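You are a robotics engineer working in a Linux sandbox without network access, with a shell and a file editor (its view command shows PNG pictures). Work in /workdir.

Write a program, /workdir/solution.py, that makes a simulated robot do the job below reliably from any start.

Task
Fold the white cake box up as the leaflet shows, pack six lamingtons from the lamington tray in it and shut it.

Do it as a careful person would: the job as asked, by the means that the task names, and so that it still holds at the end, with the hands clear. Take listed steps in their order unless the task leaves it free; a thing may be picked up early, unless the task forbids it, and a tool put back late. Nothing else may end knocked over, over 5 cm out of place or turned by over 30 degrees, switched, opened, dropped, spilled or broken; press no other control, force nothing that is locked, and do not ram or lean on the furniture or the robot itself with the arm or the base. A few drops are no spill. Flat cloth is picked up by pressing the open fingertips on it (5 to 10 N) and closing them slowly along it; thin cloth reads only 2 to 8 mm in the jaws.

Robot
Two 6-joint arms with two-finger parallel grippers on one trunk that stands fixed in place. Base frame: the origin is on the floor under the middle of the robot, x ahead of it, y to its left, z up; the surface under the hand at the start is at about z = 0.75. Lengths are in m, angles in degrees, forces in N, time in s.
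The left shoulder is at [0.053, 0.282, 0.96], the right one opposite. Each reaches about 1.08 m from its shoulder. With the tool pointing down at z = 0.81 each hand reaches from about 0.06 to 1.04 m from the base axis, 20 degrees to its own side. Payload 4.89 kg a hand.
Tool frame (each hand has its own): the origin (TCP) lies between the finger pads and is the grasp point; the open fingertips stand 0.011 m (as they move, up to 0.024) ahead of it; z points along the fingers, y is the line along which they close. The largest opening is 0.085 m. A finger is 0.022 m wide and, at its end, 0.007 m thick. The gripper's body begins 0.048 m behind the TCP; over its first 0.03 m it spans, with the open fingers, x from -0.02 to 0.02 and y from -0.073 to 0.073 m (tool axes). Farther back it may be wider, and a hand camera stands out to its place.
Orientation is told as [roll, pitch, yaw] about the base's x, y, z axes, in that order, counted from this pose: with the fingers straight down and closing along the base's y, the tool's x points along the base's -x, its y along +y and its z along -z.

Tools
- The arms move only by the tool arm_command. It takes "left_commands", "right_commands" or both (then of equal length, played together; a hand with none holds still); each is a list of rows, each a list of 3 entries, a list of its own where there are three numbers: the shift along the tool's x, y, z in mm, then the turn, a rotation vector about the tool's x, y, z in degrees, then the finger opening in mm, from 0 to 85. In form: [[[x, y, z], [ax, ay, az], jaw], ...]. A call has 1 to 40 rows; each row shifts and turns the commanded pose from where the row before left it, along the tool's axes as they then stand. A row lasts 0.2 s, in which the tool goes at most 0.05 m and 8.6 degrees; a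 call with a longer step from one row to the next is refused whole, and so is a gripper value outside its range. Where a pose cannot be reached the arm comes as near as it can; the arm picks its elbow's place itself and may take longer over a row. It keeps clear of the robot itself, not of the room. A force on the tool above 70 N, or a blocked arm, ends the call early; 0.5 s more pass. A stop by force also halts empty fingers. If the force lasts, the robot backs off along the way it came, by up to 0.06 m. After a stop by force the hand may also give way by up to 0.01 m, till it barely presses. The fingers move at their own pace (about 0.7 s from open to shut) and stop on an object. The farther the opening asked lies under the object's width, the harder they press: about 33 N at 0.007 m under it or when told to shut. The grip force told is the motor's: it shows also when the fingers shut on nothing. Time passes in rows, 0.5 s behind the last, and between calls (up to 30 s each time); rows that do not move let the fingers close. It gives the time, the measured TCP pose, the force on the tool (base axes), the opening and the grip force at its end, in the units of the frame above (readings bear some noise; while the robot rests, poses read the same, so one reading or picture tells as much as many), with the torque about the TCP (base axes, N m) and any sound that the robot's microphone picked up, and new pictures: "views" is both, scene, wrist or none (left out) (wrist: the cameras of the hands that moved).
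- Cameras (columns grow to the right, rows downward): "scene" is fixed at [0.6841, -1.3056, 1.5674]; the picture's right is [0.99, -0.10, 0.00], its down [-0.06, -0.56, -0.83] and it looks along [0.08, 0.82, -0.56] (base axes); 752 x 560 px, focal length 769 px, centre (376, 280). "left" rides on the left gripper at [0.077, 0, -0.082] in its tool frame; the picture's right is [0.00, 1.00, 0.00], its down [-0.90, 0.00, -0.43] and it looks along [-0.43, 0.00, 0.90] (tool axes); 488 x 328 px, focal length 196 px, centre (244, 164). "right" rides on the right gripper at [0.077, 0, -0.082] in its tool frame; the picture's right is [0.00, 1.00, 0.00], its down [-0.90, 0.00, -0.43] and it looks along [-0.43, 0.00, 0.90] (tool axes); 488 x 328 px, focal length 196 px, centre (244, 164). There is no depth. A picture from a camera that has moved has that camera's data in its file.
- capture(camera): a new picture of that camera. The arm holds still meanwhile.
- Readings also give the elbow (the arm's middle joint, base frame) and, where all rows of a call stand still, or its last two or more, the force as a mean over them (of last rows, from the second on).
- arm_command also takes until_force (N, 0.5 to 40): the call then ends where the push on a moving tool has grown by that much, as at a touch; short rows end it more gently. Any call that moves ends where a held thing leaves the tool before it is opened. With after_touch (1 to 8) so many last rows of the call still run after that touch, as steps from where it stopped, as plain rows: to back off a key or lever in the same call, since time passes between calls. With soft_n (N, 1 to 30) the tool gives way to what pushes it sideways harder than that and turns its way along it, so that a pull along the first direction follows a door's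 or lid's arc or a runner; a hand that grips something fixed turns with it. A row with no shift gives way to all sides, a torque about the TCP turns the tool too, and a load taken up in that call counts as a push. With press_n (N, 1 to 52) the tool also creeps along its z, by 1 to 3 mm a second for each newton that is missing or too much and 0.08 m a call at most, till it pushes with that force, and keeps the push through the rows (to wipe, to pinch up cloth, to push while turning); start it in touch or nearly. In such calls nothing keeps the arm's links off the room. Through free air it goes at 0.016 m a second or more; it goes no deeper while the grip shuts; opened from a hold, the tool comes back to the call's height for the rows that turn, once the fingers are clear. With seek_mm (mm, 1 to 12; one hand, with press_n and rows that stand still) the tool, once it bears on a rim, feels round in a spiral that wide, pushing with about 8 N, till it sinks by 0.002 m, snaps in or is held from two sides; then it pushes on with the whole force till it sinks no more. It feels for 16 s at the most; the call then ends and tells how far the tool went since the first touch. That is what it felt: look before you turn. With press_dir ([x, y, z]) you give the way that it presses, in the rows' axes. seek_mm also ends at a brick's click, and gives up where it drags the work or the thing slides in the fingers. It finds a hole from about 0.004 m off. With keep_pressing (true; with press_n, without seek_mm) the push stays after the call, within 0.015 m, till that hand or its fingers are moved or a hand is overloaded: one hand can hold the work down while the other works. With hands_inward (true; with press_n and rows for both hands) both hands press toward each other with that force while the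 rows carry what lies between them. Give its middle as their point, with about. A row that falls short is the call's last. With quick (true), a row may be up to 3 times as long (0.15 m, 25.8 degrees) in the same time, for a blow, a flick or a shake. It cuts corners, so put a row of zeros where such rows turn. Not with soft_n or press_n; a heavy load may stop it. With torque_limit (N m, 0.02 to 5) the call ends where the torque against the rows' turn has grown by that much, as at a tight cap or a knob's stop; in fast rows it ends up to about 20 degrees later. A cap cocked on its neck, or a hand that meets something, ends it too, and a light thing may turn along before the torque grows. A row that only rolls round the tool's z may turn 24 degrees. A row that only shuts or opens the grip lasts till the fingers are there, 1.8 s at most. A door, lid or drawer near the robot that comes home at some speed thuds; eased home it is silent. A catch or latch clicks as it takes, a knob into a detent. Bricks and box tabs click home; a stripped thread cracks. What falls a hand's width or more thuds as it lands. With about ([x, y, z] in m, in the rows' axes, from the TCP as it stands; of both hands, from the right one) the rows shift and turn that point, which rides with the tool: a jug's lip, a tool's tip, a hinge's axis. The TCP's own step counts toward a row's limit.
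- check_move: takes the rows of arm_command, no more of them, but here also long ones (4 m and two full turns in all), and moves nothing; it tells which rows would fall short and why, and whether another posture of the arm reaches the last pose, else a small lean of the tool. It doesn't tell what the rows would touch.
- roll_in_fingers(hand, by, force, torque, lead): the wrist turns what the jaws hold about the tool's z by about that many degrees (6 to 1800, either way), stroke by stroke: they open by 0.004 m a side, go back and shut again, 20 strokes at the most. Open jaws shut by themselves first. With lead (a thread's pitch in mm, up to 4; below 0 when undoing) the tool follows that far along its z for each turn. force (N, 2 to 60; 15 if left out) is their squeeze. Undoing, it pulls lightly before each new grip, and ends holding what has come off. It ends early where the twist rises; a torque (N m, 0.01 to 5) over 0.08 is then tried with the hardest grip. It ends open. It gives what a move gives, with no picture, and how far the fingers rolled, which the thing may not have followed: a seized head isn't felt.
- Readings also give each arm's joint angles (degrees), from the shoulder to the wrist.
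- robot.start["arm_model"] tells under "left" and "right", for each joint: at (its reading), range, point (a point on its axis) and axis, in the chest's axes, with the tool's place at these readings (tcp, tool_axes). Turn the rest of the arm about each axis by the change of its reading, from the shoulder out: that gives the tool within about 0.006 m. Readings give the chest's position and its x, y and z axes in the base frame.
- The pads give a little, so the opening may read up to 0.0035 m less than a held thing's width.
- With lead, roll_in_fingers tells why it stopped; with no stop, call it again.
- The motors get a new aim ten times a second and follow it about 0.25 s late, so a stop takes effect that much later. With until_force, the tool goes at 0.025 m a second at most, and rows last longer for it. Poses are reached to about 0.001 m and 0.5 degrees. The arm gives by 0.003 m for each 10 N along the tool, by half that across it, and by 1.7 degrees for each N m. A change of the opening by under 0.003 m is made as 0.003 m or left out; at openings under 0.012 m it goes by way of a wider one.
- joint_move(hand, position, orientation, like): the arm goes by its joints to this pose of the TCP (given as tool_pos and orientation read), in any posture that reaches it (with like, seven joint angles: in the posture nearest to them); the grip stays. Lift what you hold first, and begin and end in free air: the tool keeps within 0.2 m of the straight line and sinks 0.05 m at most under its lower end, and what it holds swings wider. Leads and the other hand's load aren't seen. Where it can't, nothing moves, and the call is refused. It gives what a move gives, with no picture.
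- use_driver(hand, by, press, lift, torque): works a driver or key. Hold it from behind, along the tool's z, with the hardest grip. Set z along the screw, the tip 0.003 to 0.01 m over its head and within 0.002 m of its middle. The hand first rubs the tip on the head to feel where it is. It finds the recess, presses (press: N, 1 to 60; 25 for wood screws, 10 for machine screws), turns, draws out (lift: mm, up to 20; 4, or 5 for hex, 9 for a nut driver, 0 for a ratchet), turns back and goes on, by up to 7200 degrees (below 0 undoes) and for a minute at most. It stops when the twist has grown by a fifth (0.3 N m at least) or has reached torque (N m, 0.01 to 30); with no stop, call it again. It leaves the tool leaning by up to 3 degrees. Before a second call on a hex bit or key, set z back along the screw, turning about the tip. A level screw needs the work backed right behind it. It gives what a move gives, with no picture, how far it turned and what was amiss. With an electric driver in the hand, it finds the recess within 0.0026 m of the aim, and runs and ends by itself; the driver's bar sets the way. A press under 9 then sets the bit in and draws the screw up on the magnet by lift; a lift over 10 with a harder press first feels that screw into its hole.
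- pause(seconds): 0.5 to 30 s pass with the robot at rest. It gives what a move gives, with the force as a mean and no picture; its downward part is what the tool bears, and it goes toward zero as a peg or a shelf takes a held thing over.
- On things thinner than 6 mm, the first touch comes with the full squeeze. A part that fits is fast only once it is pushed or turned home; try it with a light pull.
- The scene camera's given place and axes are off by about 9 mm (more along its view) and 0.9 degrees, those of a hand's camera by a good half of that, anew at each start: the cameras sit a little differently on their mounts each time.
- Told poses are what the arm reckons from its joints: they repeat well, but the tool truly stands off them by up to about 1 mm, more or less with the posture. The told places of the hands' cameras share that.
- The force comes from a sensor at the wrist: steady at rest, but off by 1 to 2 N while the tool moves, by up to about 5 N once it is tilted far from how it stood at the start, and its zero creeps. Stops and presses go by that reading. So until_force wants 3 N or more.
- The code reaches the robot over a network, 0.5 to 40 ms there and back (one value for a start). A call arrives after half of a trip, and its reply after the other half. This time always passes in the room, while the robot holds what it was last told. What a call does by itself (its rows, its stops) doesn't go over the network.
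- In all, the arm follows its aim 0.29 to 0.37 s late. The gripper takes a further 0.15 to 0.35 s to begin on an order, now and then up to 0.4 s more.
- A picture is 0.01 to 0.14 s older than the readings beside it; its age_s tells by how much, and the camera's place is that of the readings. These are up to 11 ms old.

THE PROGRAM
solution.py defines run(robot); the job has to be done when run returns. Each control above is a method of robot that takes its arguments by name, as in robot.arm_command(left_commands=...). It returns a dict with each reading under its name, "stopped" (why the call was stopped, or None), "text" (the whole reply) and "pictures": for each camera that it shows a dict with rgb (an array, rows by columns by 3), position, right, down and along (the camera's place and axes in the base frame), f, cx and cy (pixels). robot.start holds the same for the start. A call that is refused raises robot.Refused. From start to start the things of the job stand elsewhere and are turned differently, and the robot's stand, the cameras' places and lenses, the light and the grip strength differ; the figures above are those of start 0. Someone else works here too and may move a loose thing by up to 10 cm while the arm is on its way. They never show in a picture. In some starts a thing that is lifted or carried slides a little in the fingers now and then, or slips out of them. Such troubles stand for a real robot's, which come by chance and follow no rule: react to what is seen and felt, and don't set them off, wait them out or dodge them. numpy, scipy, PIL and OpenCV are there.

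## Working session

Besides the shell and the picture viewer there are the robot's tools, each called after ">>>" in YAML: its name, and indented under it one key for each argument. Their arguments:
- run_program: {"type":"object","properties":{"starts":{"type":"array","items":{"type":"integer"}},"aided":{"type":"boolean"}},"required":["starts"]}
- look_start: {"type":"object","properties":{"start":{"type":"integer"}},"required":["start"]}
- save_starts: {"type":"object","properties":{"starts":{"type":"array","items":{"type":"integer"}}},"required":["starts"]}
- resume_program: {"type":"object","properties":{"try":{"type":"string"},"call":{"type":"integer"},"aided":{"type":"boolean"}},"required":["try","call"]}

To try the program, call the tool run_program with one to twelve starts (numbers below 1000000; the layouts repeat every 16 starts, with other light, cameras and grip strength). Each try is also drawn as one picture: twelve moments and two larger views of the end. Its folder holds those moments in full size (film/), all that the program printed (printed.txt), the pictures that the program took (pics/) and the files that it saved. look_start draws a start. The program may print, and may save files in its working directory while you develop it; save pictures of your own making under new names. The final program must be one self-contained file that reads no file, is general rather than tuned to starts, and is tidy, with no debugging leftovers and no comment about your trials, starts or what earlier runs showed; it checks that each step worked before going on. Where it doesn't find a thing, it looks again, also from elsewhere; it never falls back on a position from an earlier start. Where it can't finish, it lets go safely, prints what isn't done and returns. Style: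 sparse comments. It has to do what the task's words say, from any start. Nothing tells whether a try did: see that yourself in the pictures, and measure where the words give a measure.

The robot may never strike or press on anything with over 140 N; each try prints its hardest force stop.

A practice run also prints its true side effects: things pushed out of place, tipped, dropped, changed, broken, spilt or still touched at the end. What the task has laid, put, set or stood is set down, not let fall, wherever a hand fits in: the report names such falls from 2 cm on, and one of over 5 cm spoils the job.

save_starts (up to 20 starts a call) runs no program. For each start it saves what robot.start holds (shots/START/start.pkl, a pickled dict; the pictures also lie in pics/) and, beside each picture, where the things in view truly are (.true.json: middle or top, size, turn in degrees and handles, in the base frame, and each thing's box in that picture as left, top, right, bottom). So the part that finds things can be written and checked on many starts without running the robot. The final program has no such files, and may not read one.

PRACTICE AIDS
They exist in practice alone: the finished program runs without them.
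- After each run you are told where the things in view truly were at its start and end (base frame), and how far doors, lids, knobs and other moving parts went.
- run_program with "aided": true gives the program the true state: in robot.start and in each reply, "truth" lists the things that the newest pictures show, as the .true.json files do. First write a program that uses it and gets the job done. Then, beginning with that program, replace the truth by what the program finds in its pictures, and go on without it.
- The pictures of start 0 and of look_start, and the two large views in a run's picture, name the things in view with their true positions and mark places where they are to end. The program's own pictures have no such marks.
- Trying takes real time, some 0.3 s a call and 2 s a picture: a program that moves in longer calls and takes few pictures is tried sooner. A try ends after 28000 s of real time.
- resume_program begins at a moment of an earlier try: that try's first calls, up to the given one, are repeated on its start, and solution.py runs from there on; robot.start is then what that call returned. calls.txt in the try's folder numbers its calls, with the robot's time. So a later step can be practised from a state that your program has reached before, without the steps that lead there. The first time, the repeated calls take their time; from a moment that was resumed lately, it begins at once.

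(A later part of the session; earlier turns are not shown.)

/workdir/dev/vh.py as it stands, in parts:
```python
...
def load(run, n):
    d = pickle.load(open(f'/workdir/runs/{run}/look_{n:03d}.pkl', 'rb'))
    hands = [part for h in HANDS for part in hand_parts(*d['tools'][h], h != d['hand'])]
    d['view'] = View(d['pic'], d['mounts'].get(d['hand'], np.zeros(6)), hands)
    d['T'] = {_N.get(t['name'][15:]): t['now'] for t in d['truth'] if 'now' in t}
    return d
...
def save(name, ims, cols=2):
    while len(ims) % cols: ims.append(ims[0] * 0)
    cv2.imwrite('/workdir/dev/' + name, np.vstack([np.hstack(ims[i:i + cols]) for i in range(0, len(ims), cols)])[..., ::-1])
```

>>> run_program:
  starts: [40,41,42,43,44,45,46,47,48,49]

```text
start 40: the program ran to its end; ended at 796 s after 392 calls; force stops 0; side effects: none; picture: runs/070_start40/film.png
truly, at the start (base frame, m): white cake box middle [0.807, -0.034, 0.751], turned -152.0 degrees; lamington middle [0.839, 0.321, 0.769], turned 0.0 degrees; white cake box inside top [0.808, -0.036, 0.753], turned -152.0 degrees; lamington middle [0.758, 0.251, 0.769], turned -1.0 degrees; lamington middle [0.768, 0.402, 0.769], turned 2.0 degrees; lamington middle [0.834, 0.246, 0.769], turned -9.0 degrees; lamington middle [0.844, 0.397, 0.769], turned -7.0 degrees; lamington middle [0.763, 0.327, 0.769], turned -6.0 degrees; white cake box right side middle [0.698, -0.092, 0.751], turned to -0.0 degrees (shut 90.0, open 0.0); white cake box right front ear middle [0.651, -0.004, 0.751], turned to -0.0 degrees (shut 90.0, open 0.0); white cake box right back ear middle [0.745, -0.181, 0.751], turned to 0.0 degrees (shut 90.0, open 0.0); lamington tray middle [0.801, 0.324, 0.756], turned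 -4.0 degrees; white cake box front wall middle [0.76, 0.056, 0.751], turned to -0.0 degrees (shut 90.0, open 0.0); white cake box wall top middle [0.745, 0.083, 0.751], turned to -0.0 degrees (shut 90.0, open 0.0); white cake box right lid wing middle [0.802, -0.265, 0.751], turned to 0.0 degrees (shut 90.0, open 0.0); white cake box inner wall middle [0.731, 0.11, 0.751], turned to -0.0 degrees (shut 90.0, open 0.0)
truly, at the end (base frame, m): white cake box middle [0.712, -0.084, 0.751], turned -180.0 degrees; lamington middle [0.77, -0.116, 0.768], turned 0.0 degrees; white cake box inside top [0.712, -0.086, 0.753], turned -180.0 degrees; lamington middle [0.712, -0.117, 0.768], turned 0.0 degrees; lamington middle [0.654, -0.112, 0.768], turned 0.0 degrees; lamington middle [0.77, -0.065, 0.768], turned 0.0 degrees; lamington middle [0.712, -0.067, 0.768], turned 0.0 degrees; lamington middle [0.655, -0.065, 0.768], turned 0.0 degrees; lamington tray middle [0.801, 0.324, 0.756], turned -4.0 degrees; white cake box wall top middle [0.711, -0.013, 0.807], turned to 86.7 degrees (shut 90.0, open 0.0); white cake box front wall middle [0.711, -0.01, 0.779], turned to 89.5 degrees (shut 90.0, open 0.0); white cake box inner wall middle [0.711, -0.017, 0.78], turned to 92.6 degrees (shut 90.0, open 0.0); white cake box lid flap middle [0.711, -0.021, 0.782], turned to 89.8 degrees (shut 90.0, open 0.0); white cake box right lid wing middle [0.622, -0.087, 0.785], turned to 96.5 degrees (shut 90.0, open 0.0); white cake box right side middle [0.615, -0.085, 0.779], turned to 89.8 degrees (shut 90.0, open 0.0); white cake box lid middle [0.712, -0.089, 0.806], turned to 90.4 degrees (shut 90.0, open 0.0)
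truly, parts that move: white cake box right side turns from 90 (shut) to 0 (open) degrees: -0 at the start, -2.9 to 136 on the way, 89.8 at the end; white cake box right front ear turns from 90 (shut) to 0 (open) degrees: -0 at the start, -3 to 152.4 on the way, 89.6 at the end; white cake box right back ear turns from 90 (shut) to 0 (open) degrees: 0 at the start, -3 to 154.7 on the way, 89.8 at the end; white cake box front wall turns from 90 (shut) to 0 (open) degrees: -0 at the start, -0.8 to 90.5 on the way, 89.5 at the end; white cake box wall top turns from 90 (shut) to 0 (open) degrees: -0 at the start, -0 to 97.1 on the way, 86.7 at the end; white cake box right lid wing turns from 90 (shut) to 0 (open) degrees: 0 at the start, -1.4 to 164.9 on the way, 96.5 at the end; white cake box inner wall turns from 90 (shut) to 0 (open) degrees: -0 at the start, -0 to 109.2 on the way, 92.6 at the end; white cake box left front ear turns from 90 (shut) to 0 (open) degrees: -0 at the start, -0.3 to 149.7 on the way, 89.6 at the end
The box is folded, packed and shut.

start 41: the program ran to its end; ended at 820 s after 409 calls; force stops 0; side effects: none; picture: runs/070_start41/film.png
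truly, at the start (base frame, m): white cake box middle [0.819, -0.327, 0.751], turned 164.0 degrees; lamington middle [0.818, 0.094, 0.769], turned -101.0 degrees; white cake box inside top [0.818, -0.329, 0.753], turned 164.0 degrees; lamington middle [0.881, 0.007, 0.769], turned -102.0 degrees; lamington middle [0.731, 0.03, 0.769], turned -104.0 degrees; lamington middle [0.743, 0.105, 0.769], turned -96.0 degrees; lamington middle [0.806, 0.019, 0.769], turned -95.0 degrees; lamington middle [0.893, 0.082, 0.769], turned -93.0 degrees; lamington tray middle [0.812, 0.056, 0.756], turned -99.0 degrees; white cake box right side middle [0.7, -0.292, 0.751], turned to 0.0 degrees (shut 90.0, open 0.0); white cake box right back ear middle [0.672, -0.388, 0.751], turned to 0.0 degrees (shut 90.0, open 0.0); white cake box right front ear middle [0.728, -0.196, 0.751], turned to -0.0 degrees (shut 90.0, open 0.0); white cake box right lid wing middle [0.654, -0.488, 0.751], turned to 0.0 degrees (shut 90.0, open 0.0); white cake box back wall middle [0.79, -0.425, 0.751], turned to -0.0 degrees (shut 90.0, open 0.0); white cake box front wall middle [0.848, -0.229, 0.751], turned to -0.0 degrees (shut 90.0, open 0.0)
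truly, at the end (base frame, m): white cake box back wall middle [0.713, -0.23, 0.779], turned to 89.5 degrees (shut 90.0, open 0.0); lamington tray middle [0.819, 0.058, 0.756], turned -98.0 degrees; white cake box lid middle [0.712, -0.161, 0.807], turned to 90.3 degrees (shut 90.0, open 0.0); white cake box right lid wing middle [0.622, -0.158, 0.786], turned to 96.8 degrees (shut 90.0, open 0.0); white cake box wall top middle [0.711, -0.084, 0.807], turned to 86.6 degrees (shut 90.0, open 0.0); white cake box right side middle [0.615, -0.156, 0.779], turned to 89.8 degrees (shut 90.0, open 0.0); white cake box front wall middle [0.711, -0.081, 0.779], turned to 89.5 degrees (shut 90.0, open 0.0); white cake box inner wall middle [0.711, -0.088, 0.78], turned to 92.6 degrees (shut 90.0, open 0.0); white cake box lid flap middle [0.711, -0.092, 0.784], turned to 89.7 degrees (shut 90.0, open 0.0); white cake box left lid wing middle [0.802, -0.156, 0.786], turned to 95.2 degrees (shut 90.0, open 0.0); white cake box left side middle [0.809, -0.154, 0.779], turned to 89.2 degrees (shut 90.0, open 0.0)
truly, parts that move: white cake box right side turns from 90 (shut) to 0 (open) degrees: 0 at the start, 0 to 135.6 on the way, 89.8 at the end; white cake box right back ear turns from 90 (shut) to 0 (open) degrees: 0 at the start, -2.4 to 154.2 on the way, 89.6 at the end; white cake box right front ear turns from 90 (shut) to 0 (open) degrees: -0 at the start, -2.4 to 150.8 on the way, 89.6 at the end; white cake box right lid wing turns from 90 (shut) to 0 (open) degrees: 0 at the start, 0 to 165.5 on the way, 96.8 at the end; white cake box back wall turns from 90 (shut) to 0 (open) degrees: -0 at the start, -0.1 to 90.4 on the way, 89.5 at the end; white cake box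 front wall turns from 90 (shut) to 0 (open) degrees: -0 at the start, -0.9 to 90.5 on the way, 89.5 at the end; white cake box lid turns from 90 (shut) to 0 (open) degrees: 0 at the start, -1.1 to 90.3 on the way, 90.3 at the end; white cake box lid flap turns from 90 (shut) to 0 (open) degrees: 0 at the start, 0 to 112.5 on the way, 89.7 at the end
The box is folded, packed and shut.

start 42: the program ran to its end; ended at 805 s after 398 calls; force stops 0; side effects: none; picture: runs/070_start42/film.png
truly, at the start (base frame, m): white cake box middle [0.73, -0.254, 0.751], turned 175.0 degrees; lamington middle [0.864, 0.128, 0.769], turned 32.0 degrees; white cake box inside top [0.73, -0.256, 0.753], turned 175.0 degrees; lamington middle [0.818, 0.189, 0.769], turned 41.0 degrees; lamington middle [0.757, 0.143, 0.769], turned 35.0 degrees; lamington middle [0.803, 0.082, 0.769], turned 40.0 degrees; lamington middle [0.712, 0.204, 0.769], turned 43.0 degrees; lamington middle [0.773, 0.25, 0.769], turned 34.0 degrees; white cake box right side middle [0.606, -0.242, 0.751], turned to -0.0 degrees (shut 90.0, open 0.0); white cake box right front ear middle [0.616, -0.143, 0.751], turned to -0.0 degrees (shut 90.0, open 0.0); white cake box right back ear middle [0.597, -0.342, 0.751], turned to 0.0 degrees (shut 90.0, open 0.0); white cake box front wall middle [0.739, -0.153, 0.751], turned to -0.0 degrees (shut 90.0, open 0.0); white cake box wall top middle [0.742, -0.122, 0.751], turned to -0.0 degrees (shut 90.0, open 0.0); lamington tray middle [0.788, 0.166, 0.756], turned 37.0 degrees; white cake box inner wall middle [0.745, -0.092, 0.751], turned to -0.0 degrees (shut 90.0, open 0.0); white cake box back wall middle [0.72, -0.355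, 0.751], turned to -0.0 degrees (shut 90.0, open 0.0)
truly, at the end (base frame, m): lamington tray middle [0.786, 0.167, 0.756], turned 37.0 degrees; white cake box wall top middle [0.708, -0.025, 0.807], turned to 87.0 degrees (shut 90.0, open 0.0); white cake box front wall middle [0.708, -0.022, 0.779], turned to 89.5 degrees (shut 90.0, open 0.0); white cake box lid flap middle [0.708, -0.033, 0.783], turned to 89.2 degrees (shut 90.0, open 0.0); white cake box back wall middle [0.708, -0.171, 0.779], turned to 89.2 degrees (shut 90.0, open 0.0); white cake box right lid wing middle [0.618, -0.099, 0.786], turned to 96.8 degrees (shut 90.0, open 0.0); white cake box right side middle [0.611, -0.096, 0.779], turned to 89.7 degrees (shut 90.0, open 0.0); white cake box lid middle [0.708, -0.102, 0.806], turned to 90.9 degrees (shut 90.0, open 0.0); white cake box left lid wing middle [0.798, -0.099, 0.786], turned to 95.2 degrees (shut 90.0, open 0.0); white cake box left side middle [0.805, -0.096, 0.779], turned to 89.2 degrees (shut 90.0, open 0.0)
truly, parts that move: white cake box right side turns from 90 (shut) to 0 (open) degrees: -0 at the start, -0 to 135.4 on the way, 89.7 at the end; white cake box right front ear turns from 90 (shut) to 0 (open) degrees: -0 at the start, -2.1 to 150.1 on the way, 89.6 at the end; white cake box right back ear turns from 90 (shut) to 0 (open) degrees: 0 at the start, -2 to 152.1 on the way, 89.6 at the end; white cake box front wall turns from 90 (shut) to 0 (open) degrees: -0 at the start, -1 to 90.5 on the way, 89.5 at the end; white cake box wall top turns from 90 (shut) to 0 (open) degrees: -0 at the start, -0 to 97.3 on the way, 87 at the end; white cake box inner wall turns from 90 (shut) to 0 (open) degrees: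 -0 at the start, -0 to 109.8 on the way, 92.2 at the end; white cake box back wall turns from 90 (shut) to 0 (open) degrees: -0 at the start, -0.2 to 90.4 on the way, 89.2 at the end; white cake box right lid wing turns from 90 (shut) to 0 (open) degrees: 0 at the start, 0 to 165.3 on the way, 96.8 at the end
The box is folded, packed and shut.

start 43: the program ran to its end; ended at 729 s after 359 calls; force stops 0; side effects: none; picture: runs/070_start43/film.png
truly, at the start (base frame, m): white cake box middle [0.712, -0.152, 0.751], turned -173.0 degrees; lamington middle [0.648, 0.213, 0.769], turned -121.0 degrees; white cake box inside top [0.712, -0.154, 0.753], turned -173.0 degrees; lamington middle [0.681, 0.282, 0.769], turned -113.0 degrees; lamington middle [0.818, 0.215, 0.769], turned -110.0 degrees; lamington middle [0.749, 0.249, 0.769], turned -118.0 degrees; lamington middle [0.784, 0.147, 0.769], turned -119.0 degrees; lamington middle [0.716, 0.18, 0.769], turned -112.0 degrees; white cake box right side middle [0.589, -0.166, 0.751], turned to 0.0 degrees (shut 90.0, open 0.0); white cake box right back ear middle [0.6, -0.266, 0.751], turned to 0.0 degrees (shut 90.0, open 0.0); white cake box back wall middle [0.724, -0.253, 0.751], turned to -0.0 degrees (shut 90.0, open 0.0); white cake box right front ear middle [0.577, -0.067, 0.751], turned to -0.0 degrees (shut 90.0, open 0.0); white cake box front wall middle [0.7, -0.051, 0.751], turned to -0.0 degrees (shut 90.0, open 0.0); white cake box wall top middle [0.697, -0.02, 0.751], turned to -0.0 degrees (shut 90.0, open 0.0); white cake box right lid wing middle [0.623, -0.365, 0.751], turned to 0.0 degrees (shut 90.0, open 0.0); white cake box inner wall middle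 [0.693, 0.01, 0.751], turned to -0.0 degrees (shut 90.0, open 0.0)
truly, at the end (base frame, m): white cake box middle [0.709, -0.084, 0.751], turned -180.0 degrees; lamington middle [0.767, -0.117, 0.768], turned -179.0 degrees; white cake box inside top [0.709, -0.085, 0.753], turned -180.0 degrees; lamington middle [0.71, -0.118, 0.768], turned -179.0 degrees; lamington middle [0.652, -0.119, 0.768], turned -180.0 degrees; lamington middle [0.765, -0.067, 0.768], turned -179.0 degrees; lamington middle [0.709, -0.068, 0.768], turned -179.0 degrees; lamington middle [0.652, -0.067, 0.768], turned -179.0 degrees; lamington tray middle [0.733, 0.214, 0.756], turned -116.0 degrees; white cake box wall top middle [0.708, -0.013, 0.807], turned to 86.4 degrees (shut 90.0, open 0.0); white cake box front wall middle [0.708, -0.009, 0.779], turned to 89.5 degrees (shut 90.0, open 0.0); white cake box inner wall middle [0.708, -0.016, 0.78], turned to 92.9 degrees (shut 90.0, open 0.0); white cake box lid flap middle [0.708, -0.02, 0.784], turned to 90.2 degrees (shut 90.0, open 0.0); white cake box right lid wing middle [0.618, -0.086, 0.786], turned to 94.3 degrees (shut 90.0, open 0.0); white cake box lid middle [0.709, -0.088, 0.807], turned to 90.0 degrees (shut 90.0, open 0.0); white cake box right side middle [0.612, -0.084, 0.779], turned to 89.4 degrees (shut 90.0, open 0.0)
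truly, parts that move: white cake box right side turns from 90 (shut) to 0 (open) degrees: 0 at the start, 0 to 134.6 on the way, 89.4 at the end; white cake box right back ear turns from 90 (shut) to 0 (open) degrees: 0 at the start, -0.9 to 153.4 on the way, 89.6 at the end; white cake box back wall turns from 90 (shut) to 0 (open) degrees: -0 at the start, -0.1 to 90.4 on the way, 90 at the end; white cake box right front ear turns from 90 (shut) to 0 (open) degrees: -0 at the start, -0.9 to 151.3 on the way, 89.6 at the end; white cake box front wall turns from 90 (shut) to 0 (open) degrees: -0 at the start, -0.9 to 90.5 on the way, 89.5 at the end; white cake box wall top turns from 90 (shut) to 0 (open) degrees: -0 at the start, -0 to 97.3 on the way, 86.4 at the end; white cake box right lid wing turns from 90 (shut) to 0 (open) degrees: 0 at the start, 0 to 161.1 on the way, 94.3 at the end; white cake box inner wall turns from 90 (shut) to 0 (open) degrees: -0 at the start, -0 to 109.4 on the way, 92.9 at the end
The box is folded, packed and shut.

start 44: the program ran to its end; ended at 769 s after 388 calls; force stops 0; side effects: none; picture: runs/070_start44/film.png
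truly, at the start (base frame, m): white cake box middle [0.832, -0.184, 0.751], turned -167.0 degrees; lamington middle [0.851, 0.137, 0.769], turned 103.0 degrees; white cake box inside top [0.832, -0.186, 0.753], turned -167.0 degrees; lamington middle [0.776, 0.124, 0.769], turned 98.0 degrees; lamington middle [0.688, 0.187, 0.769], turned 97.0 degrees; lamington middle [0.763, 0.199, 0.769], turned 104.0 degrees; lamington middle [0.838, 0.212, 0.769], turned 95.0 degrees; lamington middle [0.701, 0.112, 0.769], turned 106.0 degrees; white cake box right side middle [0.711, -0.213, 0.751], turned to 0.0 degrees (shut 90.0, open 0.0); white cake box right back ear middle [0.734, -0.31, 0.751], turned to 0.0 degrees (shut 90.0, open 0.0); white cake box right front ear middle [0.688, -0.116, 0.751], turned to -0.0 degrees (shut 90.0, open 0.0); white cake box back wall middle [0.855, -0.283, 0.751], turned to -0.0 degrees (shut 90.0, open 0.0); white cake box right lid wing middle [0.768, -0.407, 0.751], turned to 0.0 degrees (shut 90.0, open 0.0); white cake box front wall middle [0.808, -0.085, 0.751], turned to -0.0 degrees (shut 90.0, open 0.0); white cake box lid middle [0.877, -0.377, 0.751], turned to 0.0 degrees (shut 90.0, open 0.0); white cake box wall top middle [0.801, -0.055, 0.751], turned to -0.0 degrees (shut 90.0, open 0.0)
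truly, at the end (base frame, m): white cake box middle [0.71, -0.083, 0.751], turned 180.0 degrees; lamington middle [0.769, -0.116, 0.768], turned 91.0 degrees; white cake box inside top [0.71, -0.085, 0.753], turned 180.0 degrees; lamington middle [0.712, -0.114, 0.768], turned 90.0 degrees; lamington middle [0.655, -0.115, 0.768], turned 89.0 degrees; lamington middle [0.77, -0.066, 0.768], turned 89.0 degrees; lamington middle [0.713, -0.064, 0.768], turned 89.0 degrees; lamington middle [0.655, -0.065, 0.768], turned 89.0 degrees; lamington tray middle [0.77, 0.162, 0.756], turned 100.0 degrees; white cake box wall top middle [0.71, -0.012, 0.807], turned to 86.3 degrees (shut 90.0, open 0.0); white cake box front wall middle [0.71, -0.009, 0.779], turned to 89.5 degrees (shut 90.0, open 0.0); white cake box inner wall middle [0.71, -0.016, 0.78], turned to 93.0 degrees (shut 90.0, open 0.0); white cake box lid flap middle [0.71, -0.019, 0.784], turned to 89.7 degrees (shut 90.0, open 0.0); white cake box right lid wing middle [0.621, -0.085, 0.786], turned to 97.1 degrees (shut 90.0, open 0.0); white cake box right side middle [0.613, -0.083, 0.779], turned to 89.8 degrees (shut 90.0, open 0.0); white cake box lid middle [0.71, -0.088, 0.807], turned to 90.3 degrees (shut 90.0, open 0.0)
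truly, parts that move: white cake box right side turns from 90 (shut) to 0 (open) degrees: 0 at the start, -0.1 to 135 on the way, 89.8 at the end; white cake box right back ear turns from 90 (shut) to 0 (open) degrees: 0 at the start, -1.4 to 152.9 on the way, 86.9 at the end; white cake box right front ear turns from 90 (shut) to 0 (open) degrees: -0 at the start, -1.4 to 149.8 on the way, 89.6 at the end; white cake box back wall turns from 90 (shut) to 0 (open) degrees: -0 at the start, -0.2 to 90.4 on the way, 89.9 at the end; white cake box right lid wing turns from 90 (shut) to 0 (open) degrees: 0 at the start, 0 to 166 on the way, 97.1 at the end; white cake box front wall turns from 90 (shut) to 0 (open) degrees: -0 at the start, -1.1 to 90.5 on the way, 89.5 at the end; white cake box lid turns from 90 (shut) to 0 (open) degrees: 0 at the start, -1.2 to 90.3 on the way, 90.3 at the end; white cake box wall top turns from 90 (shut) to 0 (open) degrees: -0 at the start, -0 to 97.3 on the way, 86.3 at the end
The box is folded, packed and shut.

start 45: the program ran to its end; ended at 741 s after 359 calls; force stops 0; side effects: none; picture: runs/070_start45/film.png
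truly, at the start (base frame, m): white cake box middle [0.707, -0.164, 0.751], turned -173.0 degrees; lamington middle [0.832, 0.226, 0.769], turned 67.0 degrees; white cake box inside top [0.708, -0.165, 0.753], turned -173.0 degrees; lamington middle [0.687, 0.274, 0.769], turned 69.0 degrees; lamington middle [0.76, 0.25, 0.769], turned 76.0 degrees; lamington middle [0.663, 0.202, 0.769], turned 78.0 degrees; lamington middle [0.808, 0.154, 0.769], turned 75.0 degrees; lamington middle [0.735, 0.178, 0.769], turned 70.0 degrees; white cake box right side middle [0.584, -0.178, 0.751], turned to 0.0 degrees (shut 90.0, open 0.0); white cake box right back ear middle [0.596, -0.277, 0.751], turned to 0.0 degrees (shut 90.0, open 0.0); white cake box right front ear middle [0.573, -0.079, 0.751], turned to -0.0 degrees (shut 90.0, open 0.0); white cake box back wall middle [0.719, -0.265, 0.751], turned to -0.0 degrees (shut 90.0, open 0.0); white cake box front wall middle [0.696, -0.063, 0.751], turned to -0.0 degrees (shut 90.0, open 0.0); white cake box right lid wing middle [0.619, -0.377, 0.751], turned to 0.0 degrees (shut 90.0, open 0.0); white cake box wall top middle [0.692, -0.032, 0.751], turned to -0.0 degrees (shut 90.0, open 0.0); white cake box inner wall middle [0.689, -0.002, 0.751], turned to -0.0 degrees (shut 90.0, open 0.0)
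truly, at the end (base frame, m): white cake box middle [0.705, -0.084, 0.751], turned -179.0 degrees; lamington middle [0.763, -0.119, 0.768], turned 91.0 degrees; white cake box inside top [0.705, -0.086, 0.753], turned -179.0 degrees; lamington middle [0.707, -0.116, 0.768], turned 0.0 degrees; lamington middle [0.649, -0.12, 0.768], turned 90.0 degrees; lamington middle [0.761, -0.065, 0.768], turned 1.0 degrees; lamington middle [0.706, -0.068, 0.768], turned 91.0 degrees; lamington middle [0.647, -0.067, 0.768], turned 0.0 degrees; lamington tray middle [0.748, 0.214, 0.756], turned 72.0 degrees; white cake box wall top middle [0.705, -0.013, 0.807], turned to 86.3 degrees (shut 90.0, open 0.0); white cake box front wall middle [0.705, -0.01, 0.779], turned to 89.5 degrees (shut 90.0, open 0.0); white cake box inner wall middle [0.705, -0.017, 0.78], turned to 92.9 degrees (shut 90.0, open 0.0); white cake box lid flap middle [0.705, -0.02, 0.782], turned to 89.6 degrees (shut 90.0, open 0.0); white cake box right lid wing middle [0.615, -0.086, 0.785], turned to 94.6 degrees (shut 90.0, open 0.0); white cake box lid middle [0.705, -0.089, 0.806], turned to 90.6 degrees (shut 90.0, open 0.0); white cake box right side middle [0.609, -0.085, 0.779], turned to 89.4 degrees (shut 90.0, open 0.0)
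truly, parts that move: white cake box right side turns from 90 (shut) to 0 (open) degrees: 0 at the start, 0 to 133.1 on the way, 89.4 at the end; white cake box right back ear turns from 90 (shut) to 0 (open) degrees: 0 at the start, 0 to 152.3 on the way, 86.7 at the end; white cake box right front ear turns from 90 (shut) to 0 (open) degrees: -0 at the start, -0 to 149.7 on the way, 89.6 at the end; white cake box back wall turns from 90 (shut) to 0 (open) degrees: -0 at the start, -0.1 to 90.4 on the way, 90.2 at the end; white cake box front wall turns from 90 (shut) to 0 (open) degrees: -0 at the start, -1 to 90.5 on the way, 89.5 at the end; white cake box right lid wing turns from 90 (shut) to 0 (open) degrees: 0 at the start, 0 to 161.8 on the way, 94.6 at the end; white cake box wall top turns from 90 (shut) to 0 (open) degrees: -0 at the start, -0 to 97.4 on the way, 86.3 at the end; white cake box inner wall turns from 90 (shut) to 0 (open) degrees: -0 at the start, -0 to 109.4 on the way, 92.9 at the end
The box is folded, packed and shut.

start 46: the program ran to its end; ended at 768 s after 373 calls; force stops 0; side effects: none; picture: runs/070_start46/film.png
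truly, at the start (base frame, m): white cake box middle [0.845, -0.093, 0.751], turned 159.0 degrees; lamington middle [0.838, 0.22, 0.769], turned -150.0 degrees; white cake box inside top [0.845, -0.094, 0.753], turned 159.0 degrees; lamington middle [0.776, 0.358, 0.769], turned -153.0 degrees; lamington middle [0.738, 0.258, 0.769], turned -152.0 degrees; lamington middle [0.769, 0.189, 0.769], turned -159.0 degrees; lamington middle [0.707, 0.327, 0.769], turned -161.0 degrees; lamington middle [0.807, 0.289, 0.769], turned -158.0 degrees; lamington tray middle [0.772, 0.273, 0.756], turned -156.0 degrees; white cake box right back ear middle [0.694, -0.142, 0.751], turned to 0.0 degrees (shut 90.0, open 0.0); white cake box right lid wing middle [0.668, -0.241, 0.751], turned to 0.0 degrees (shut 90.0, open 0.0); white cake box right side middle [0.729, -0.049, 0.751], turned to 0.0 degrees (shut 90.0, open 0.0); white cake box back wall middle [0.809, -0.188, 0.751], turned to -0.0 degrees (shut 90.0, open 0.0); white cake box lid middle [0.775, -0.278, 0.751], turned to 0.0 degrees (shut 90.0, open 0.0); white cake box right front ear middle [0.765, 0.045, 0.751], turned to -0.0 degrees (shut 90.0, open 0.0)
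truly, at the end (base frame, m): white cake box middle [0.707, -0.085, 0.751], turned -180.0 degrees; lamington middle [0.764, -0.115, 0.768], turned -180.0 degrees; white cake box inside top [0.707, -0.087, 0.753], turned -180.0 degrees; lamington middle [0.707, -0.117, 0.768], turned -179.0 degrees; lamington middle [0.649, -0.118, 0.768], turned -180.0 degrees; lamington middle [0.763, -0.063, 0.768], turned -179.0 degrees; lamington middle [0.707, -0.066, 0.768], turned -180.0 degrees; lamington middle [0.649, -0.065, 0.768], turned -180.0 degrees; lamington tray middle [0.772, 0.273, 0.756], turned -156.0 degrees; white cake box wall top middle [0.707, -0.014, 0.807], turned to 86.3 degrees (shut 90.0, open 0.0); white cake box front wall middle [0.707, -0.011, 0.779], turned to 89.5 degrees (shut 90.0, open 0.0); white cake box inner wall middle [0.707, -0.018, 0.78], turned to 93.0 degrees (shut 90.0, open 0.0); white cake box lid flap middle [0.707, -0.021, 0.784], turned to 89.8 degrees (shut 90.0, open 0.0); white cake box right lid wing middle [0.617, -0.087, 0.786], turned to 96.5 degrees (shut 90.0, open 0.0); white cake box lid middle [0.707, -0.09, 0.807], turned to 90.3 degrees (shut 90.0, open 0.0); white cake box right back ear middle [0.64, -0.156, 0.779], turned to 89.6 degrees (shut 90.0, open 0.0)
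truly, parts that move: white cake box right back ear turns from 90 (shut) to 0 (open) degrees: 0 at the start, -3.2 to 154.9 on the way, 89.6 at the end; white cake box right lid wing turns from 90 (shut) to 0 (open) degrees: 0 at the start, 0 to 164.8 on the way, 96.5 at the end; white cake box right side turns from 90 (shut) to 0 (open) degrees: 0 at the start, -0.1 to 136.1 on the way, 89.7 at the end; white cake box back wall turns from 90 (shut) to 0 (open) degrees: -0 at the start, -0.1 to 90.4 on the way, 89.6 at the end; white cake box lid turns from 90 (shut) to 0 (open) degrees: 0 at the start, -1.3 to 90.3 on the way, 90.3 at the end; white cake box right front ear turns from 90 (shut) to 0 (open) degrees: -0 at the start, -3.2 to 149.6 on the way, 89.6 at the end; white cake box lid flap turns from 90 (shut) to 0 (open) degrees: 0 at the start, 0 to 111.2 on the way, 89.8 at the end; white cake box left lid wing turns from 90 (shut) to 0 (open) degrees: 0 at the start, 0 to 161.6 on the way, 94.5 at the end
The box is folded, packed and shut.

start 47: the program ran to its end; ended at 753 s after 371 calls; force stops 0; side effects: none; picture: runs/070_start47/film.png
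truly, at the start (base frame, m): white cake box middle [0.81, -0.177, 0.751], turned -166.0 degrees; lamington middle [0.674, 0.285, 0.769], turned 42.0 degrees; white cake box inside top [0.811, -0.178, 0.753], turned -166.0 degrees; lamington middle [0.719, 0.223, 0.769], turned 34.0 degrees; lamington middle [0.763, 0.161, 0.769], turned 39.0 degrees; lamington middle [0.78, 0.267, 0.769], turned 40.0 degrees; lamington middle [0.825, 0.206, 0.769], turned 31.0 degrees; lamington middle [0.736, 0.329, 0.769], turned 33.0 degrees; white cake box right front ear middle [0.666, -0.109, 0.751], turned to -0.0 degrees (shut 90.0, open 0.0); white cake box right side middle [0.69, -0.206, 0.751], turned to 0.0 degrees (shut 90.0, open 0.0); white cake box front wall middle [0.786, -0.078, 0.751], turned to -0.0 degrees (shut 90.0, open 0.0); white cake box wall top middle [0.779, -0.048, 0.751], turned to -0.0 degrees (shut 90.0, open 0.0); white cake box inner wall middle [0.772, -0.018, 0.751], turned to -0.0 degrees (shut 90.0, open 0.0); white cake box right back ear middle [0.714, -0.303, 0.751], turned to 0.0 degrees (shut 90.0, open 0.0); white cake box back wall middle [0.834, -0.276, 0.751], turned to -0.0 degrees (shut 90.0, open 0.0); white cake box left front ear middle [0.907, -0.05, 0.751], turned to -0.0 degrees (shut 90.0, open 0.0)
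truly, at the end (base frame, m): white cake box middle [0.711, -0.085, 0.751], turned 180.0 degrees; lamington middle [0.767, -0.115, 0.768], turned 0.0 degrees; white cake box inside top [0.711, -0.087, 0.753], turned 180.0 degrees; lamington middle [0.711, -0.116, 0.768], turned 1.0 degrees; lamington middle [0.653, -0.117, 0.768], turned 0.0 degrees; lamington middle [0.768, -0.065, 0.768], turned 0.0 degrees; lamington middle [0.711, -0.066, 0.768], turned 0.0 degrees; lamington middle [0.654, -0.065, 0.768], turned 0.0 degrees; lamington tray middle [0.75, 0.245, 0.756], turned 36.0 degrees; white cake box wall top middle [0.711, -0.014, 0.807], turned to 86.2 degrees (shut 90.0, open 0.0); white cake box front wall middle [0.711, -0.011, 0.779], turned to 89.5 degrees (shut 90.0, open 0.0); white cake box inner wall middle [0.711, -0.018, 0.78], turned to 93.0 degrees (shut 90.0, open 0.0); white cake box lid flap middle [0.711, -0.021, 0.783], turned to 90.2 degrees (shut 90.0, open 0.0); white cake box right lid wing middle [0.62, -0.087, 0.786], turned to 94.4 degrees (shut 90.0, open 0.0); white cake box right back ear middle [0.643, -0.156, 0.779], turned to 89.6 degrees (shut 90.0, open 0.0); white cake box right side middle [0.614, -0.085, 0.779], turned to 89.4 degrees (shut 90.0, open 0.0)
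truly, parts that move: white cake box right front ear turns from 90 (shut) to 0 (open) degrees: -0 at the start, -0.5 to 151.4 on the way, 89.6 at the end; white cake box right side turns from 90 (shut) to 0 (open) degrees: 0 at the start, 0 to 134.4 on the way, 89.4 at the end; white cake box front wall turns from 90 (shut) to 0 (open) degrees: -0 at the start, -1 to 90.5 on the way, 89.5 at the end; white cake box wall top turns from 90 (shut) to 0 (open) degrees: -0 at the start, -0 to 97.7 on the way, 86.2 at the end; white cake box inner wall turns from 90 (shut) to 0 (open) degrees: -0 at the start, -0 to 108.4 on the way, 93 at the end; white cake box right back ear turns from 90 (shut) to 0 (open) degrees: 0 at the start, -0.4 to 152.6 on the way, 89.6 at the end; white cake box back wall turns from 90 (shut) to 0 (open) degrees: -0 at the start, -0 to 90.4 on the way, 90.4 at the end; white cake box left front ear turns from 90 (shut) to 0 (open) degrees: -0 at the start, -1.2 to 151.2 on the way, 89.6 at the end
The box is folded, packed and shut.

start 48: the program ran to its end; ended at 833 s after 406 calls; force stops 0; side effects: none; picture: runs/070_start48/film.png
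truly, at the start (base frame, m): white cake box middle [0.773, -0.33, 0.751], turned 144.0 degrees; lamington middle [0.76, 0.191, 0.769], turned 137.0 degrees; white cake box inside top [0.772, -0.331, 0.753], turned 144.0 degrees; lamington middle [0.727, 0.024, 0.769], turned 148.0 degrees; lamington middle [0.773, 0.084, 0.769], turned 140.0 degrees; lamington middle [0.713, 0.131, 0.769], turned 146.0 degrees; lamington middle [0.667, 0.071, 0.769], turned 139.0 degrees; lamington middle [0.82, 0.144, 0.769], turned 145.0 degrees; white cake box right back ear middle [0.614, -0.337, 0.751], turned to 0.0 degrees (shut 90.0, open 0.0); white cake box right side middle [0.673, -0.256, 0.751], turned to 0.0 degrees (shut 90.0, open 0.0); white cake box back wall middle [0.712, -0.412, 0.751], turned to -0.0 degrees (shut 90.0, open 0.0); white cake box right lid wing middle [0.562, -0.425, 0.751], turned to 0.0 degrees (shut 90.0, open 0.0); white cake box right front ear middle [0.733, -0.176, 0.751], turned to -0.0 degrees (shut 90.0, open 0.0); white cake box lid middle [0.655, -0.49, 0.751], turned to -0.0 degrees (shut 90.0, open 0.0); white cake box front wall middle [0.833, -0.248, 0.751], turned to -0.0 degrees (shut 90.0, open 0.0); lamington tray middle [0.743, 0.108, 0.756], turned 142.0 degrees
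truly, at the end (base frame, m): white cake box middle [0.708, -0.154, 0.751], turned 180.0 degrees; lamington tray middle [0.746, 0.109, 0.756], turned 141.0 degrees; white cake box back wall middle [0.708, -0.23, 0.779], turned to 87.7 degrees (shut 90.0, open 0.0); white cake box lid middle [0.708, -0.161, 0.807], turned to 92.1 degrees (shut 90.0, open 0.0); white cake box right lid wing middle [0.618, -0.158, 0.786], turned to 94.1 degrees (shut 90.0, open 0.0); white cake box wall top middle [0.708, -0.083, 0.807], turned to 85.5 degrees (shut 90.0, open 0.0); white cake box right side middle [0.612, -0.154, 0.779], turned to 89.5 degrees (shut 90.0, open 0.0); white cake box front wall middle [0.708, -0.08, 0.779], turned to 89.5 degrees (shut 90.0, open 0.0); white cake box inner wall middle [0.708, -0.087, 0.78], turned to 93.7 degrees (shut 90.0, open 0.0); white cake box lid flap middle [0.708, -0.092, 0.784], turned to 87.7 degrees (shut 90.0, open 0.0); white cake box left side middle [0.805, -0.154, 0.779], turned to 89.3 degrees (shut 90.0, open 0.0)
truly, parts that move: white cake box right back ear turns from 90 (shut) to 0 (open) degrees: 0 at the start, -0.6 to 154.8 on the way, 89.5 at the end; white cake box right side turns from 90 (shut) to 0 (open) degrees: 0 at the start, 0 to 134.5 on the way, 89.5 at the end; white cake box back wall turns from 90 (shut) to 0 (open) degrees: -0 at the start, -0 to 90.4 on the way, 87.7 at the end; white cake box right lid wing turns from 90 (shut) to 0 (open) degrees: 0 at the start, 0 to 161.3 on the way, 94.1 at the end; white cake box right front ear turns from 90 (shut) to 0 (open) degrees: -0 at the start, -0.7 to 151.2 on the way, 89.6 at the end; white cake box lid turns from 90 (shut) to 0 (open) degrees: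 -0 at the start, -1 to 92.1 on the way, 92.1 at the end; white cake box front wall turns from 90 (shut) to 0 (open) degrees: -0 at the start, -0.8 to 90.5 on the way, 89.5 at the end; white cake box lid flap turns from 90 (shut) to 0 (open) degrees: 0 at the start, 0 to 112.4 on the way, 87.7 at the end
The box is folded, packed and shut.

start 49: the program ran to its end; ended at 773 s after 388 calls; force stops 0; side effects: none; picture: runs/070_start49/film.png
truly, at the start (base frame, m): white cake box middle [0.702, -0.242, 0.751], turned 151.0 degrees; lamington middle [0.732, 0.129, 0.769], turned -86.0 degrees; white cake box inside top [0.701, -0.243, 0.753], turned 151.0 degrees; lamington middle [0.808, 0.205, 0.769], turned -84.0 degrees; lamington middle [0.656, 0.206, 0.769], turned -87.0 degrees; lamington middle [0.808, 0.129, 0.769], turned -93.0 degrees; lamington middle [0.656, 0.13, 0.769], turned -95.0 degrees; lamington middle [0.732, 0.205, 0.769], turned -92.0 degrees; white cake box right back ear middle [0.545, -0.269, 0.751], turned to 0.0 degrees (shut 90.0, open 0.0); lamington tray middle [0.732, 0.167, 0.756], turned -90.0 degrees; white cake box right side middle [0.594, -0.181, 0.751], turned to -0.0 degrees (shut 90.0, open 0.0); white cake box right lid wing middle [0.505, -0.362, 0.751], turned to 0.0 degrees (shut 90.0, open 0.0); white cake box back wall middle [0.652, -0.331, 0.751], turned to -0.0 degrees (shut 90.0, open 0.0); white cake box lid middle [0.605, -0.415, 0.751], turned to -0.0 degrees (shut 90.0, open 0.0); white cake box right front ear middle [0.643, -0.094, 0.751], turned to -0.0 degrees (shut 90.0, open 0.0); white cake box lid flap middle [0.56, -0.495, 0.751], turned to 0.0 degrees (shut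 90.0, open 0.0)
truly, at the end (base frame, m): white cake box middle [0.708, -0.081, 0.751], turned -180.0 degrees; lamington middle [0.766, -0.114, 0.768], turned -90.0 degrees; white cake box inside top [0.708, -0.083, 0.753], turned -180.0 degrees; lamington middle [0.709, -0.114, 0.768], turned -90.0 degrees; lamington middle [0.651, -0.115, 0.768], turned -90.0 degrees; lamington middle [0.766, -0.063, 0.768], turned -89.0 degrees; lamington middle [0.708, -0.065, 0.768], turned -90.0 degrees; lamington middle [0.65, -0.065, 0.768], turned -90.0 degrees; lamington tray middle [0.732, 0.167, 0.756], turned -90.0 degrees; white cake box wall top middle [0.708, -0.01, 0.807], turned to 86.3 degrees (shut 90.0, open 0.0); white cake box front wall middle [0.708, -0.007, 0.779], turned to 89.5 degrees (shut 90.0, open 0.0); white cake box inner wall middle [0.708, -0.014, 0.78], turned to 93.0 degrees (shut 90.0, open 0.0); white cake box lid flap middle [0.708, -0.018, 0.783], turned to 89.4 degrees (shut 90.0, open 0.0); white cake box right lid wing middle [0.617, -0.083, 0.786], turned to 93.2 degrees (shut 90.0, open 0.0); white cake box right side middle [0.611, -0.081, 0.779], turned to 89.7 degrees (shut 90.0, open 0.0); white cake box lid middle [0.708, -0.087, 0.806], turned to 90.7 degrees (shut 90.0, open 0.0)
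truly, parts that move: white cake box right back ear turns from 90 (shut) to 0 (open) degrees: 0 at the start, 0 to 153.5 on the way, 89.6 at the end; white cake box right side turns from 90 (shut) to 0 (open) degrees: -0 at the start, -0 to 133.9 on the way, 89.7 at the end; white cake box right lid wing turns from 90 (shut) to 0 (open) degrees: 0 at the start, 0 to 159.4 on the way, 93.2 at the end; white cake box back wall turns from 90 (shut) to 0 (open) degrees: -0 at the start, -0.2 to 90.4 on the way, 89.4 at the end; white cake box lid turns from 90 (shut) to 0 (open) degrees: -0 at the start, -1 to 90.7 on the way, 90.7 at the end; white cake box right front ear turns from 90 (shut) to 0 (open) degrees: -0 at the start, -0 to 149.8 on the way, 89.6 at the end; white cake box lid flap turns from 90 (shut) to 0 (open) degrees: 0 at the start, 0 to 111.8 on the way, 89.4 at the end; white cake box left lid wing turns from 90 (shut) to 0 (open) degrees: 0 at the start, 0 to 162 on the way, 94.7 at the end
The box is folded, packed and shut.
```

```bash
cd /workdir; ls runs/070_start41; ls runs/070_start41/pics | tail -30; ls runs/070_start41/film; python3 - <<'E'
from PIL import Image, ImageDraw
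W=Image.new('RGB',(560*4,400*3),'white')
for i,s in enumerate(range(40,50)):
    im=Image.open(f'runs/070_start{s}/film.png').convert('RGB').crop((40,600,600,1000))
    ImageDraw.Draw(im).text((5,5),str(s),fill='red')
    W.paste(im,(560*(i%4),400*(i//4)))
W.save('/tmp/ends070.png')
E
```

```text
calls.txt
film
film.png
pics
printed.txt
solution.py
380_left.json
380_left.png
386_right.json
386_right.png
391_left.json
391_left.png
393_left.json
393_left.png
395_left.json
395_left.png
401_right.json
401_right.png
407_left.json
407_left.png
410_right.json
410_right.png
412_right.json
412_right.png
415_right.json
415_right.png
431_right.json
431_right.png
441_right.json
441_right.png
446_right.json
446_right.png
449_left.json
449_left.png
458_left.json
458_left.png
00_0s.png
01_34s.png
02_59s.png
03_100s.png
04_132s.png
05_190s.png
06_246s.png
07_345s.png
08_428s.png
09_595s.png
10_699s.png
11_820s.png
```

View /tmp/ends070.png

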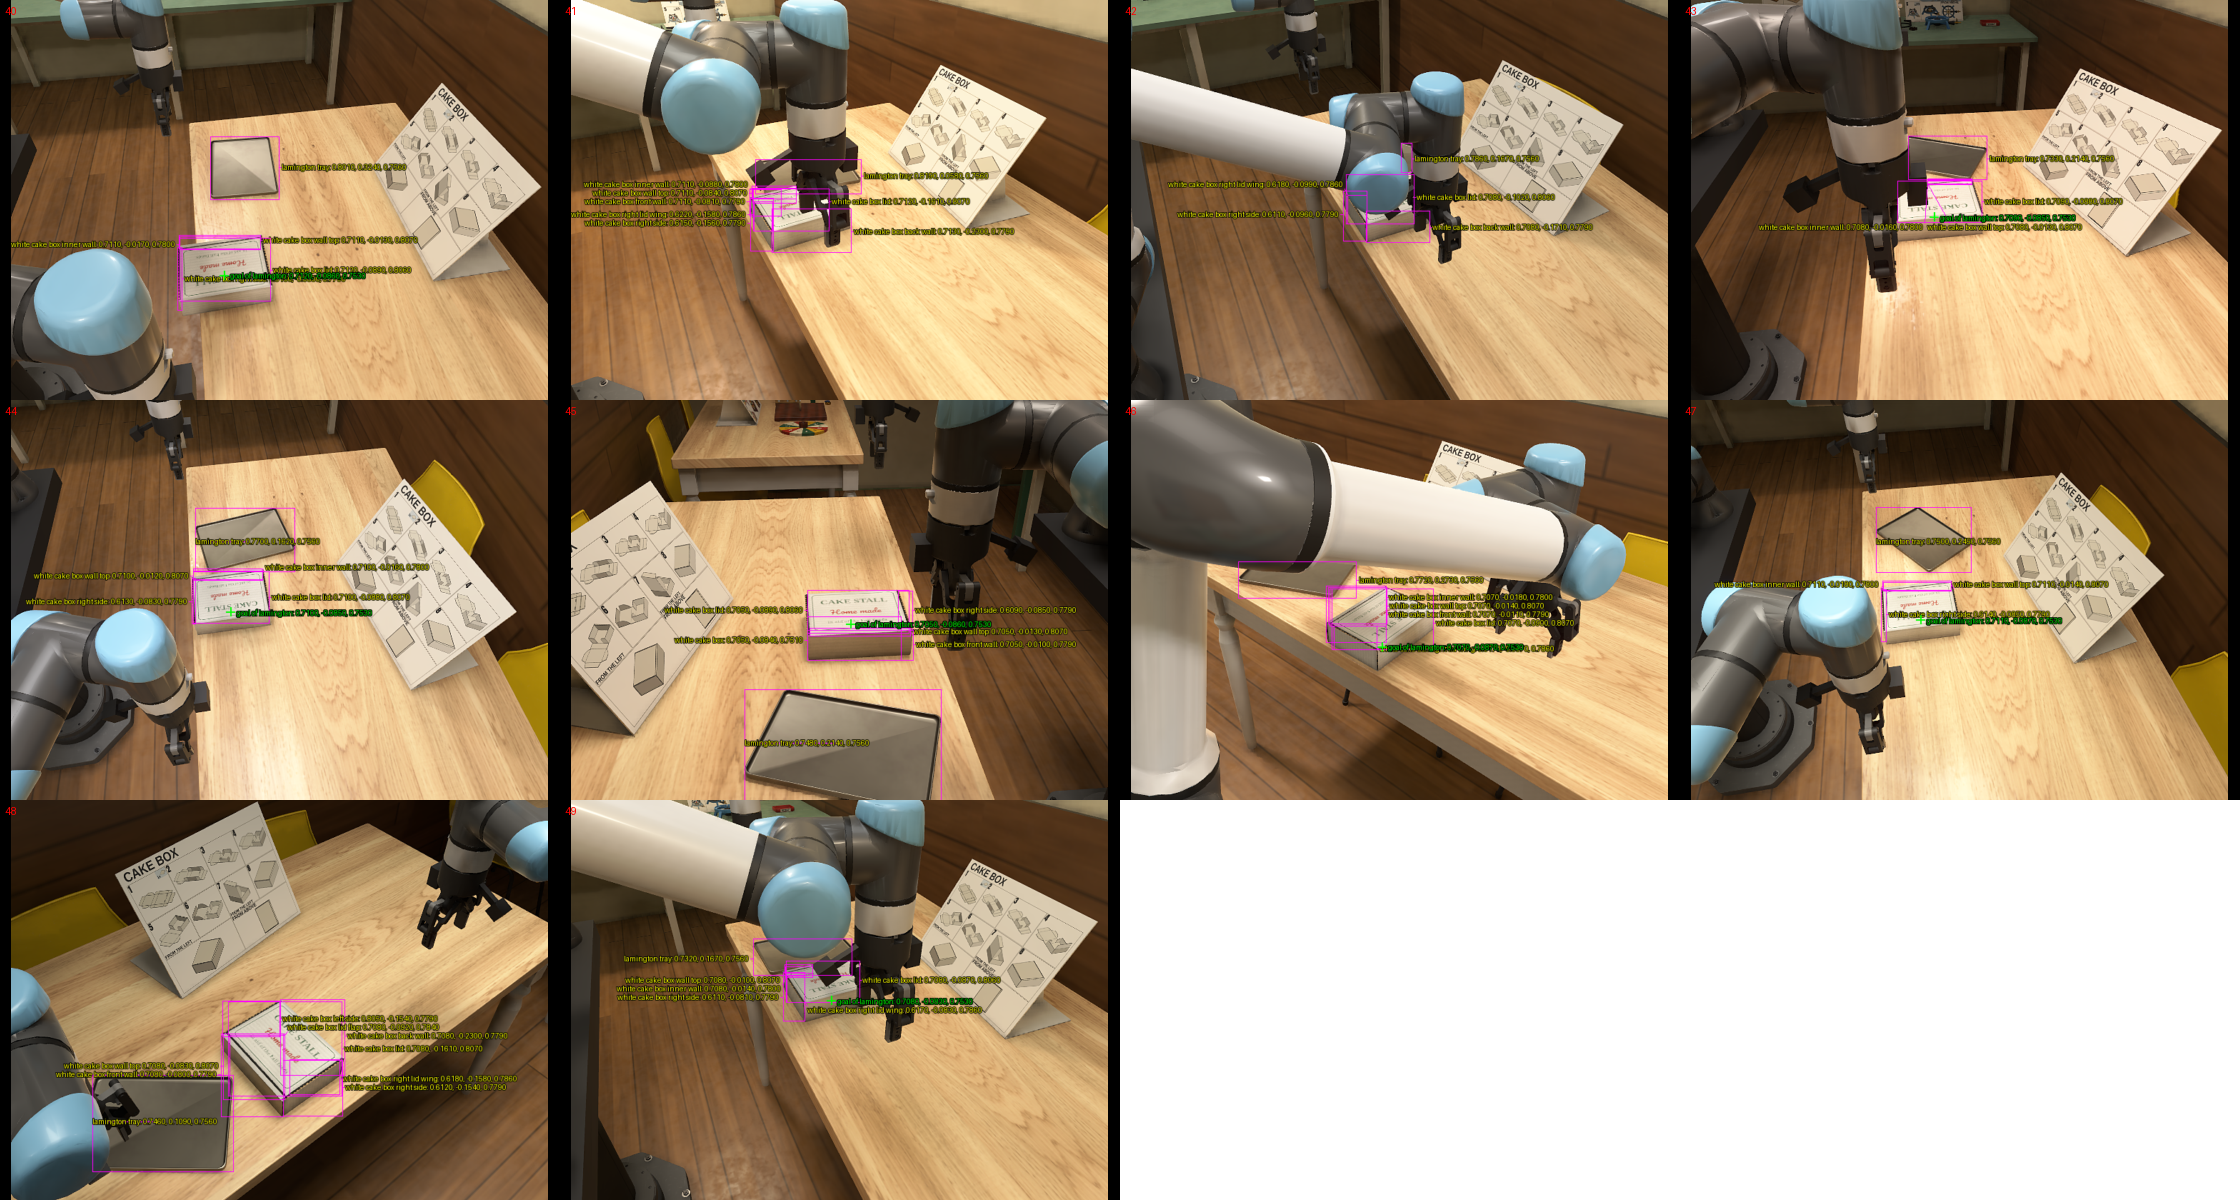

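```bash
cd /workdir; python3 - <<'E'
import glob, json, os
import numpy as np
from PIL import Image, ImageDraw
W=Image.new('RGB',(488*4,328*5),'white')
for i,s in enumerate(range(40,50)):
    d=f'runs/070_start{s}/pics'
    L=sorted(glob.glob(d+'/*_left.png'),key=lambda p:int(os.path.basename(p).split('_')[0]))
    R=sorted(glob.glob(d+'/*_right.png'),key=lambda p:int(os.path.basename(p).split('_')[0]))
    # last left picture taken above the box
    def pos(p): 
        j=json.load(open(p[:-4]+'.json')); 
        return np.array(j.get('position') or j.get('pos'))
    cand=[p for p in L if abs(pos(p)[0]-0.71)<0.05 and -0.06<pos(p)[1]<0.04]
    for k,p in enumerate((cand[-1],R[-1])):
        im=Image.open(p).convert('RGB'); ImageDraw.Draw(im).text((5,5),f'{s} {os.path.basename(p)}',fill='red')
        W.paste(im,(488*(2*(i%2)+k),328*(i//2)))
W.save('/tmp/in070.png')
E
```

```text
(no output)
```

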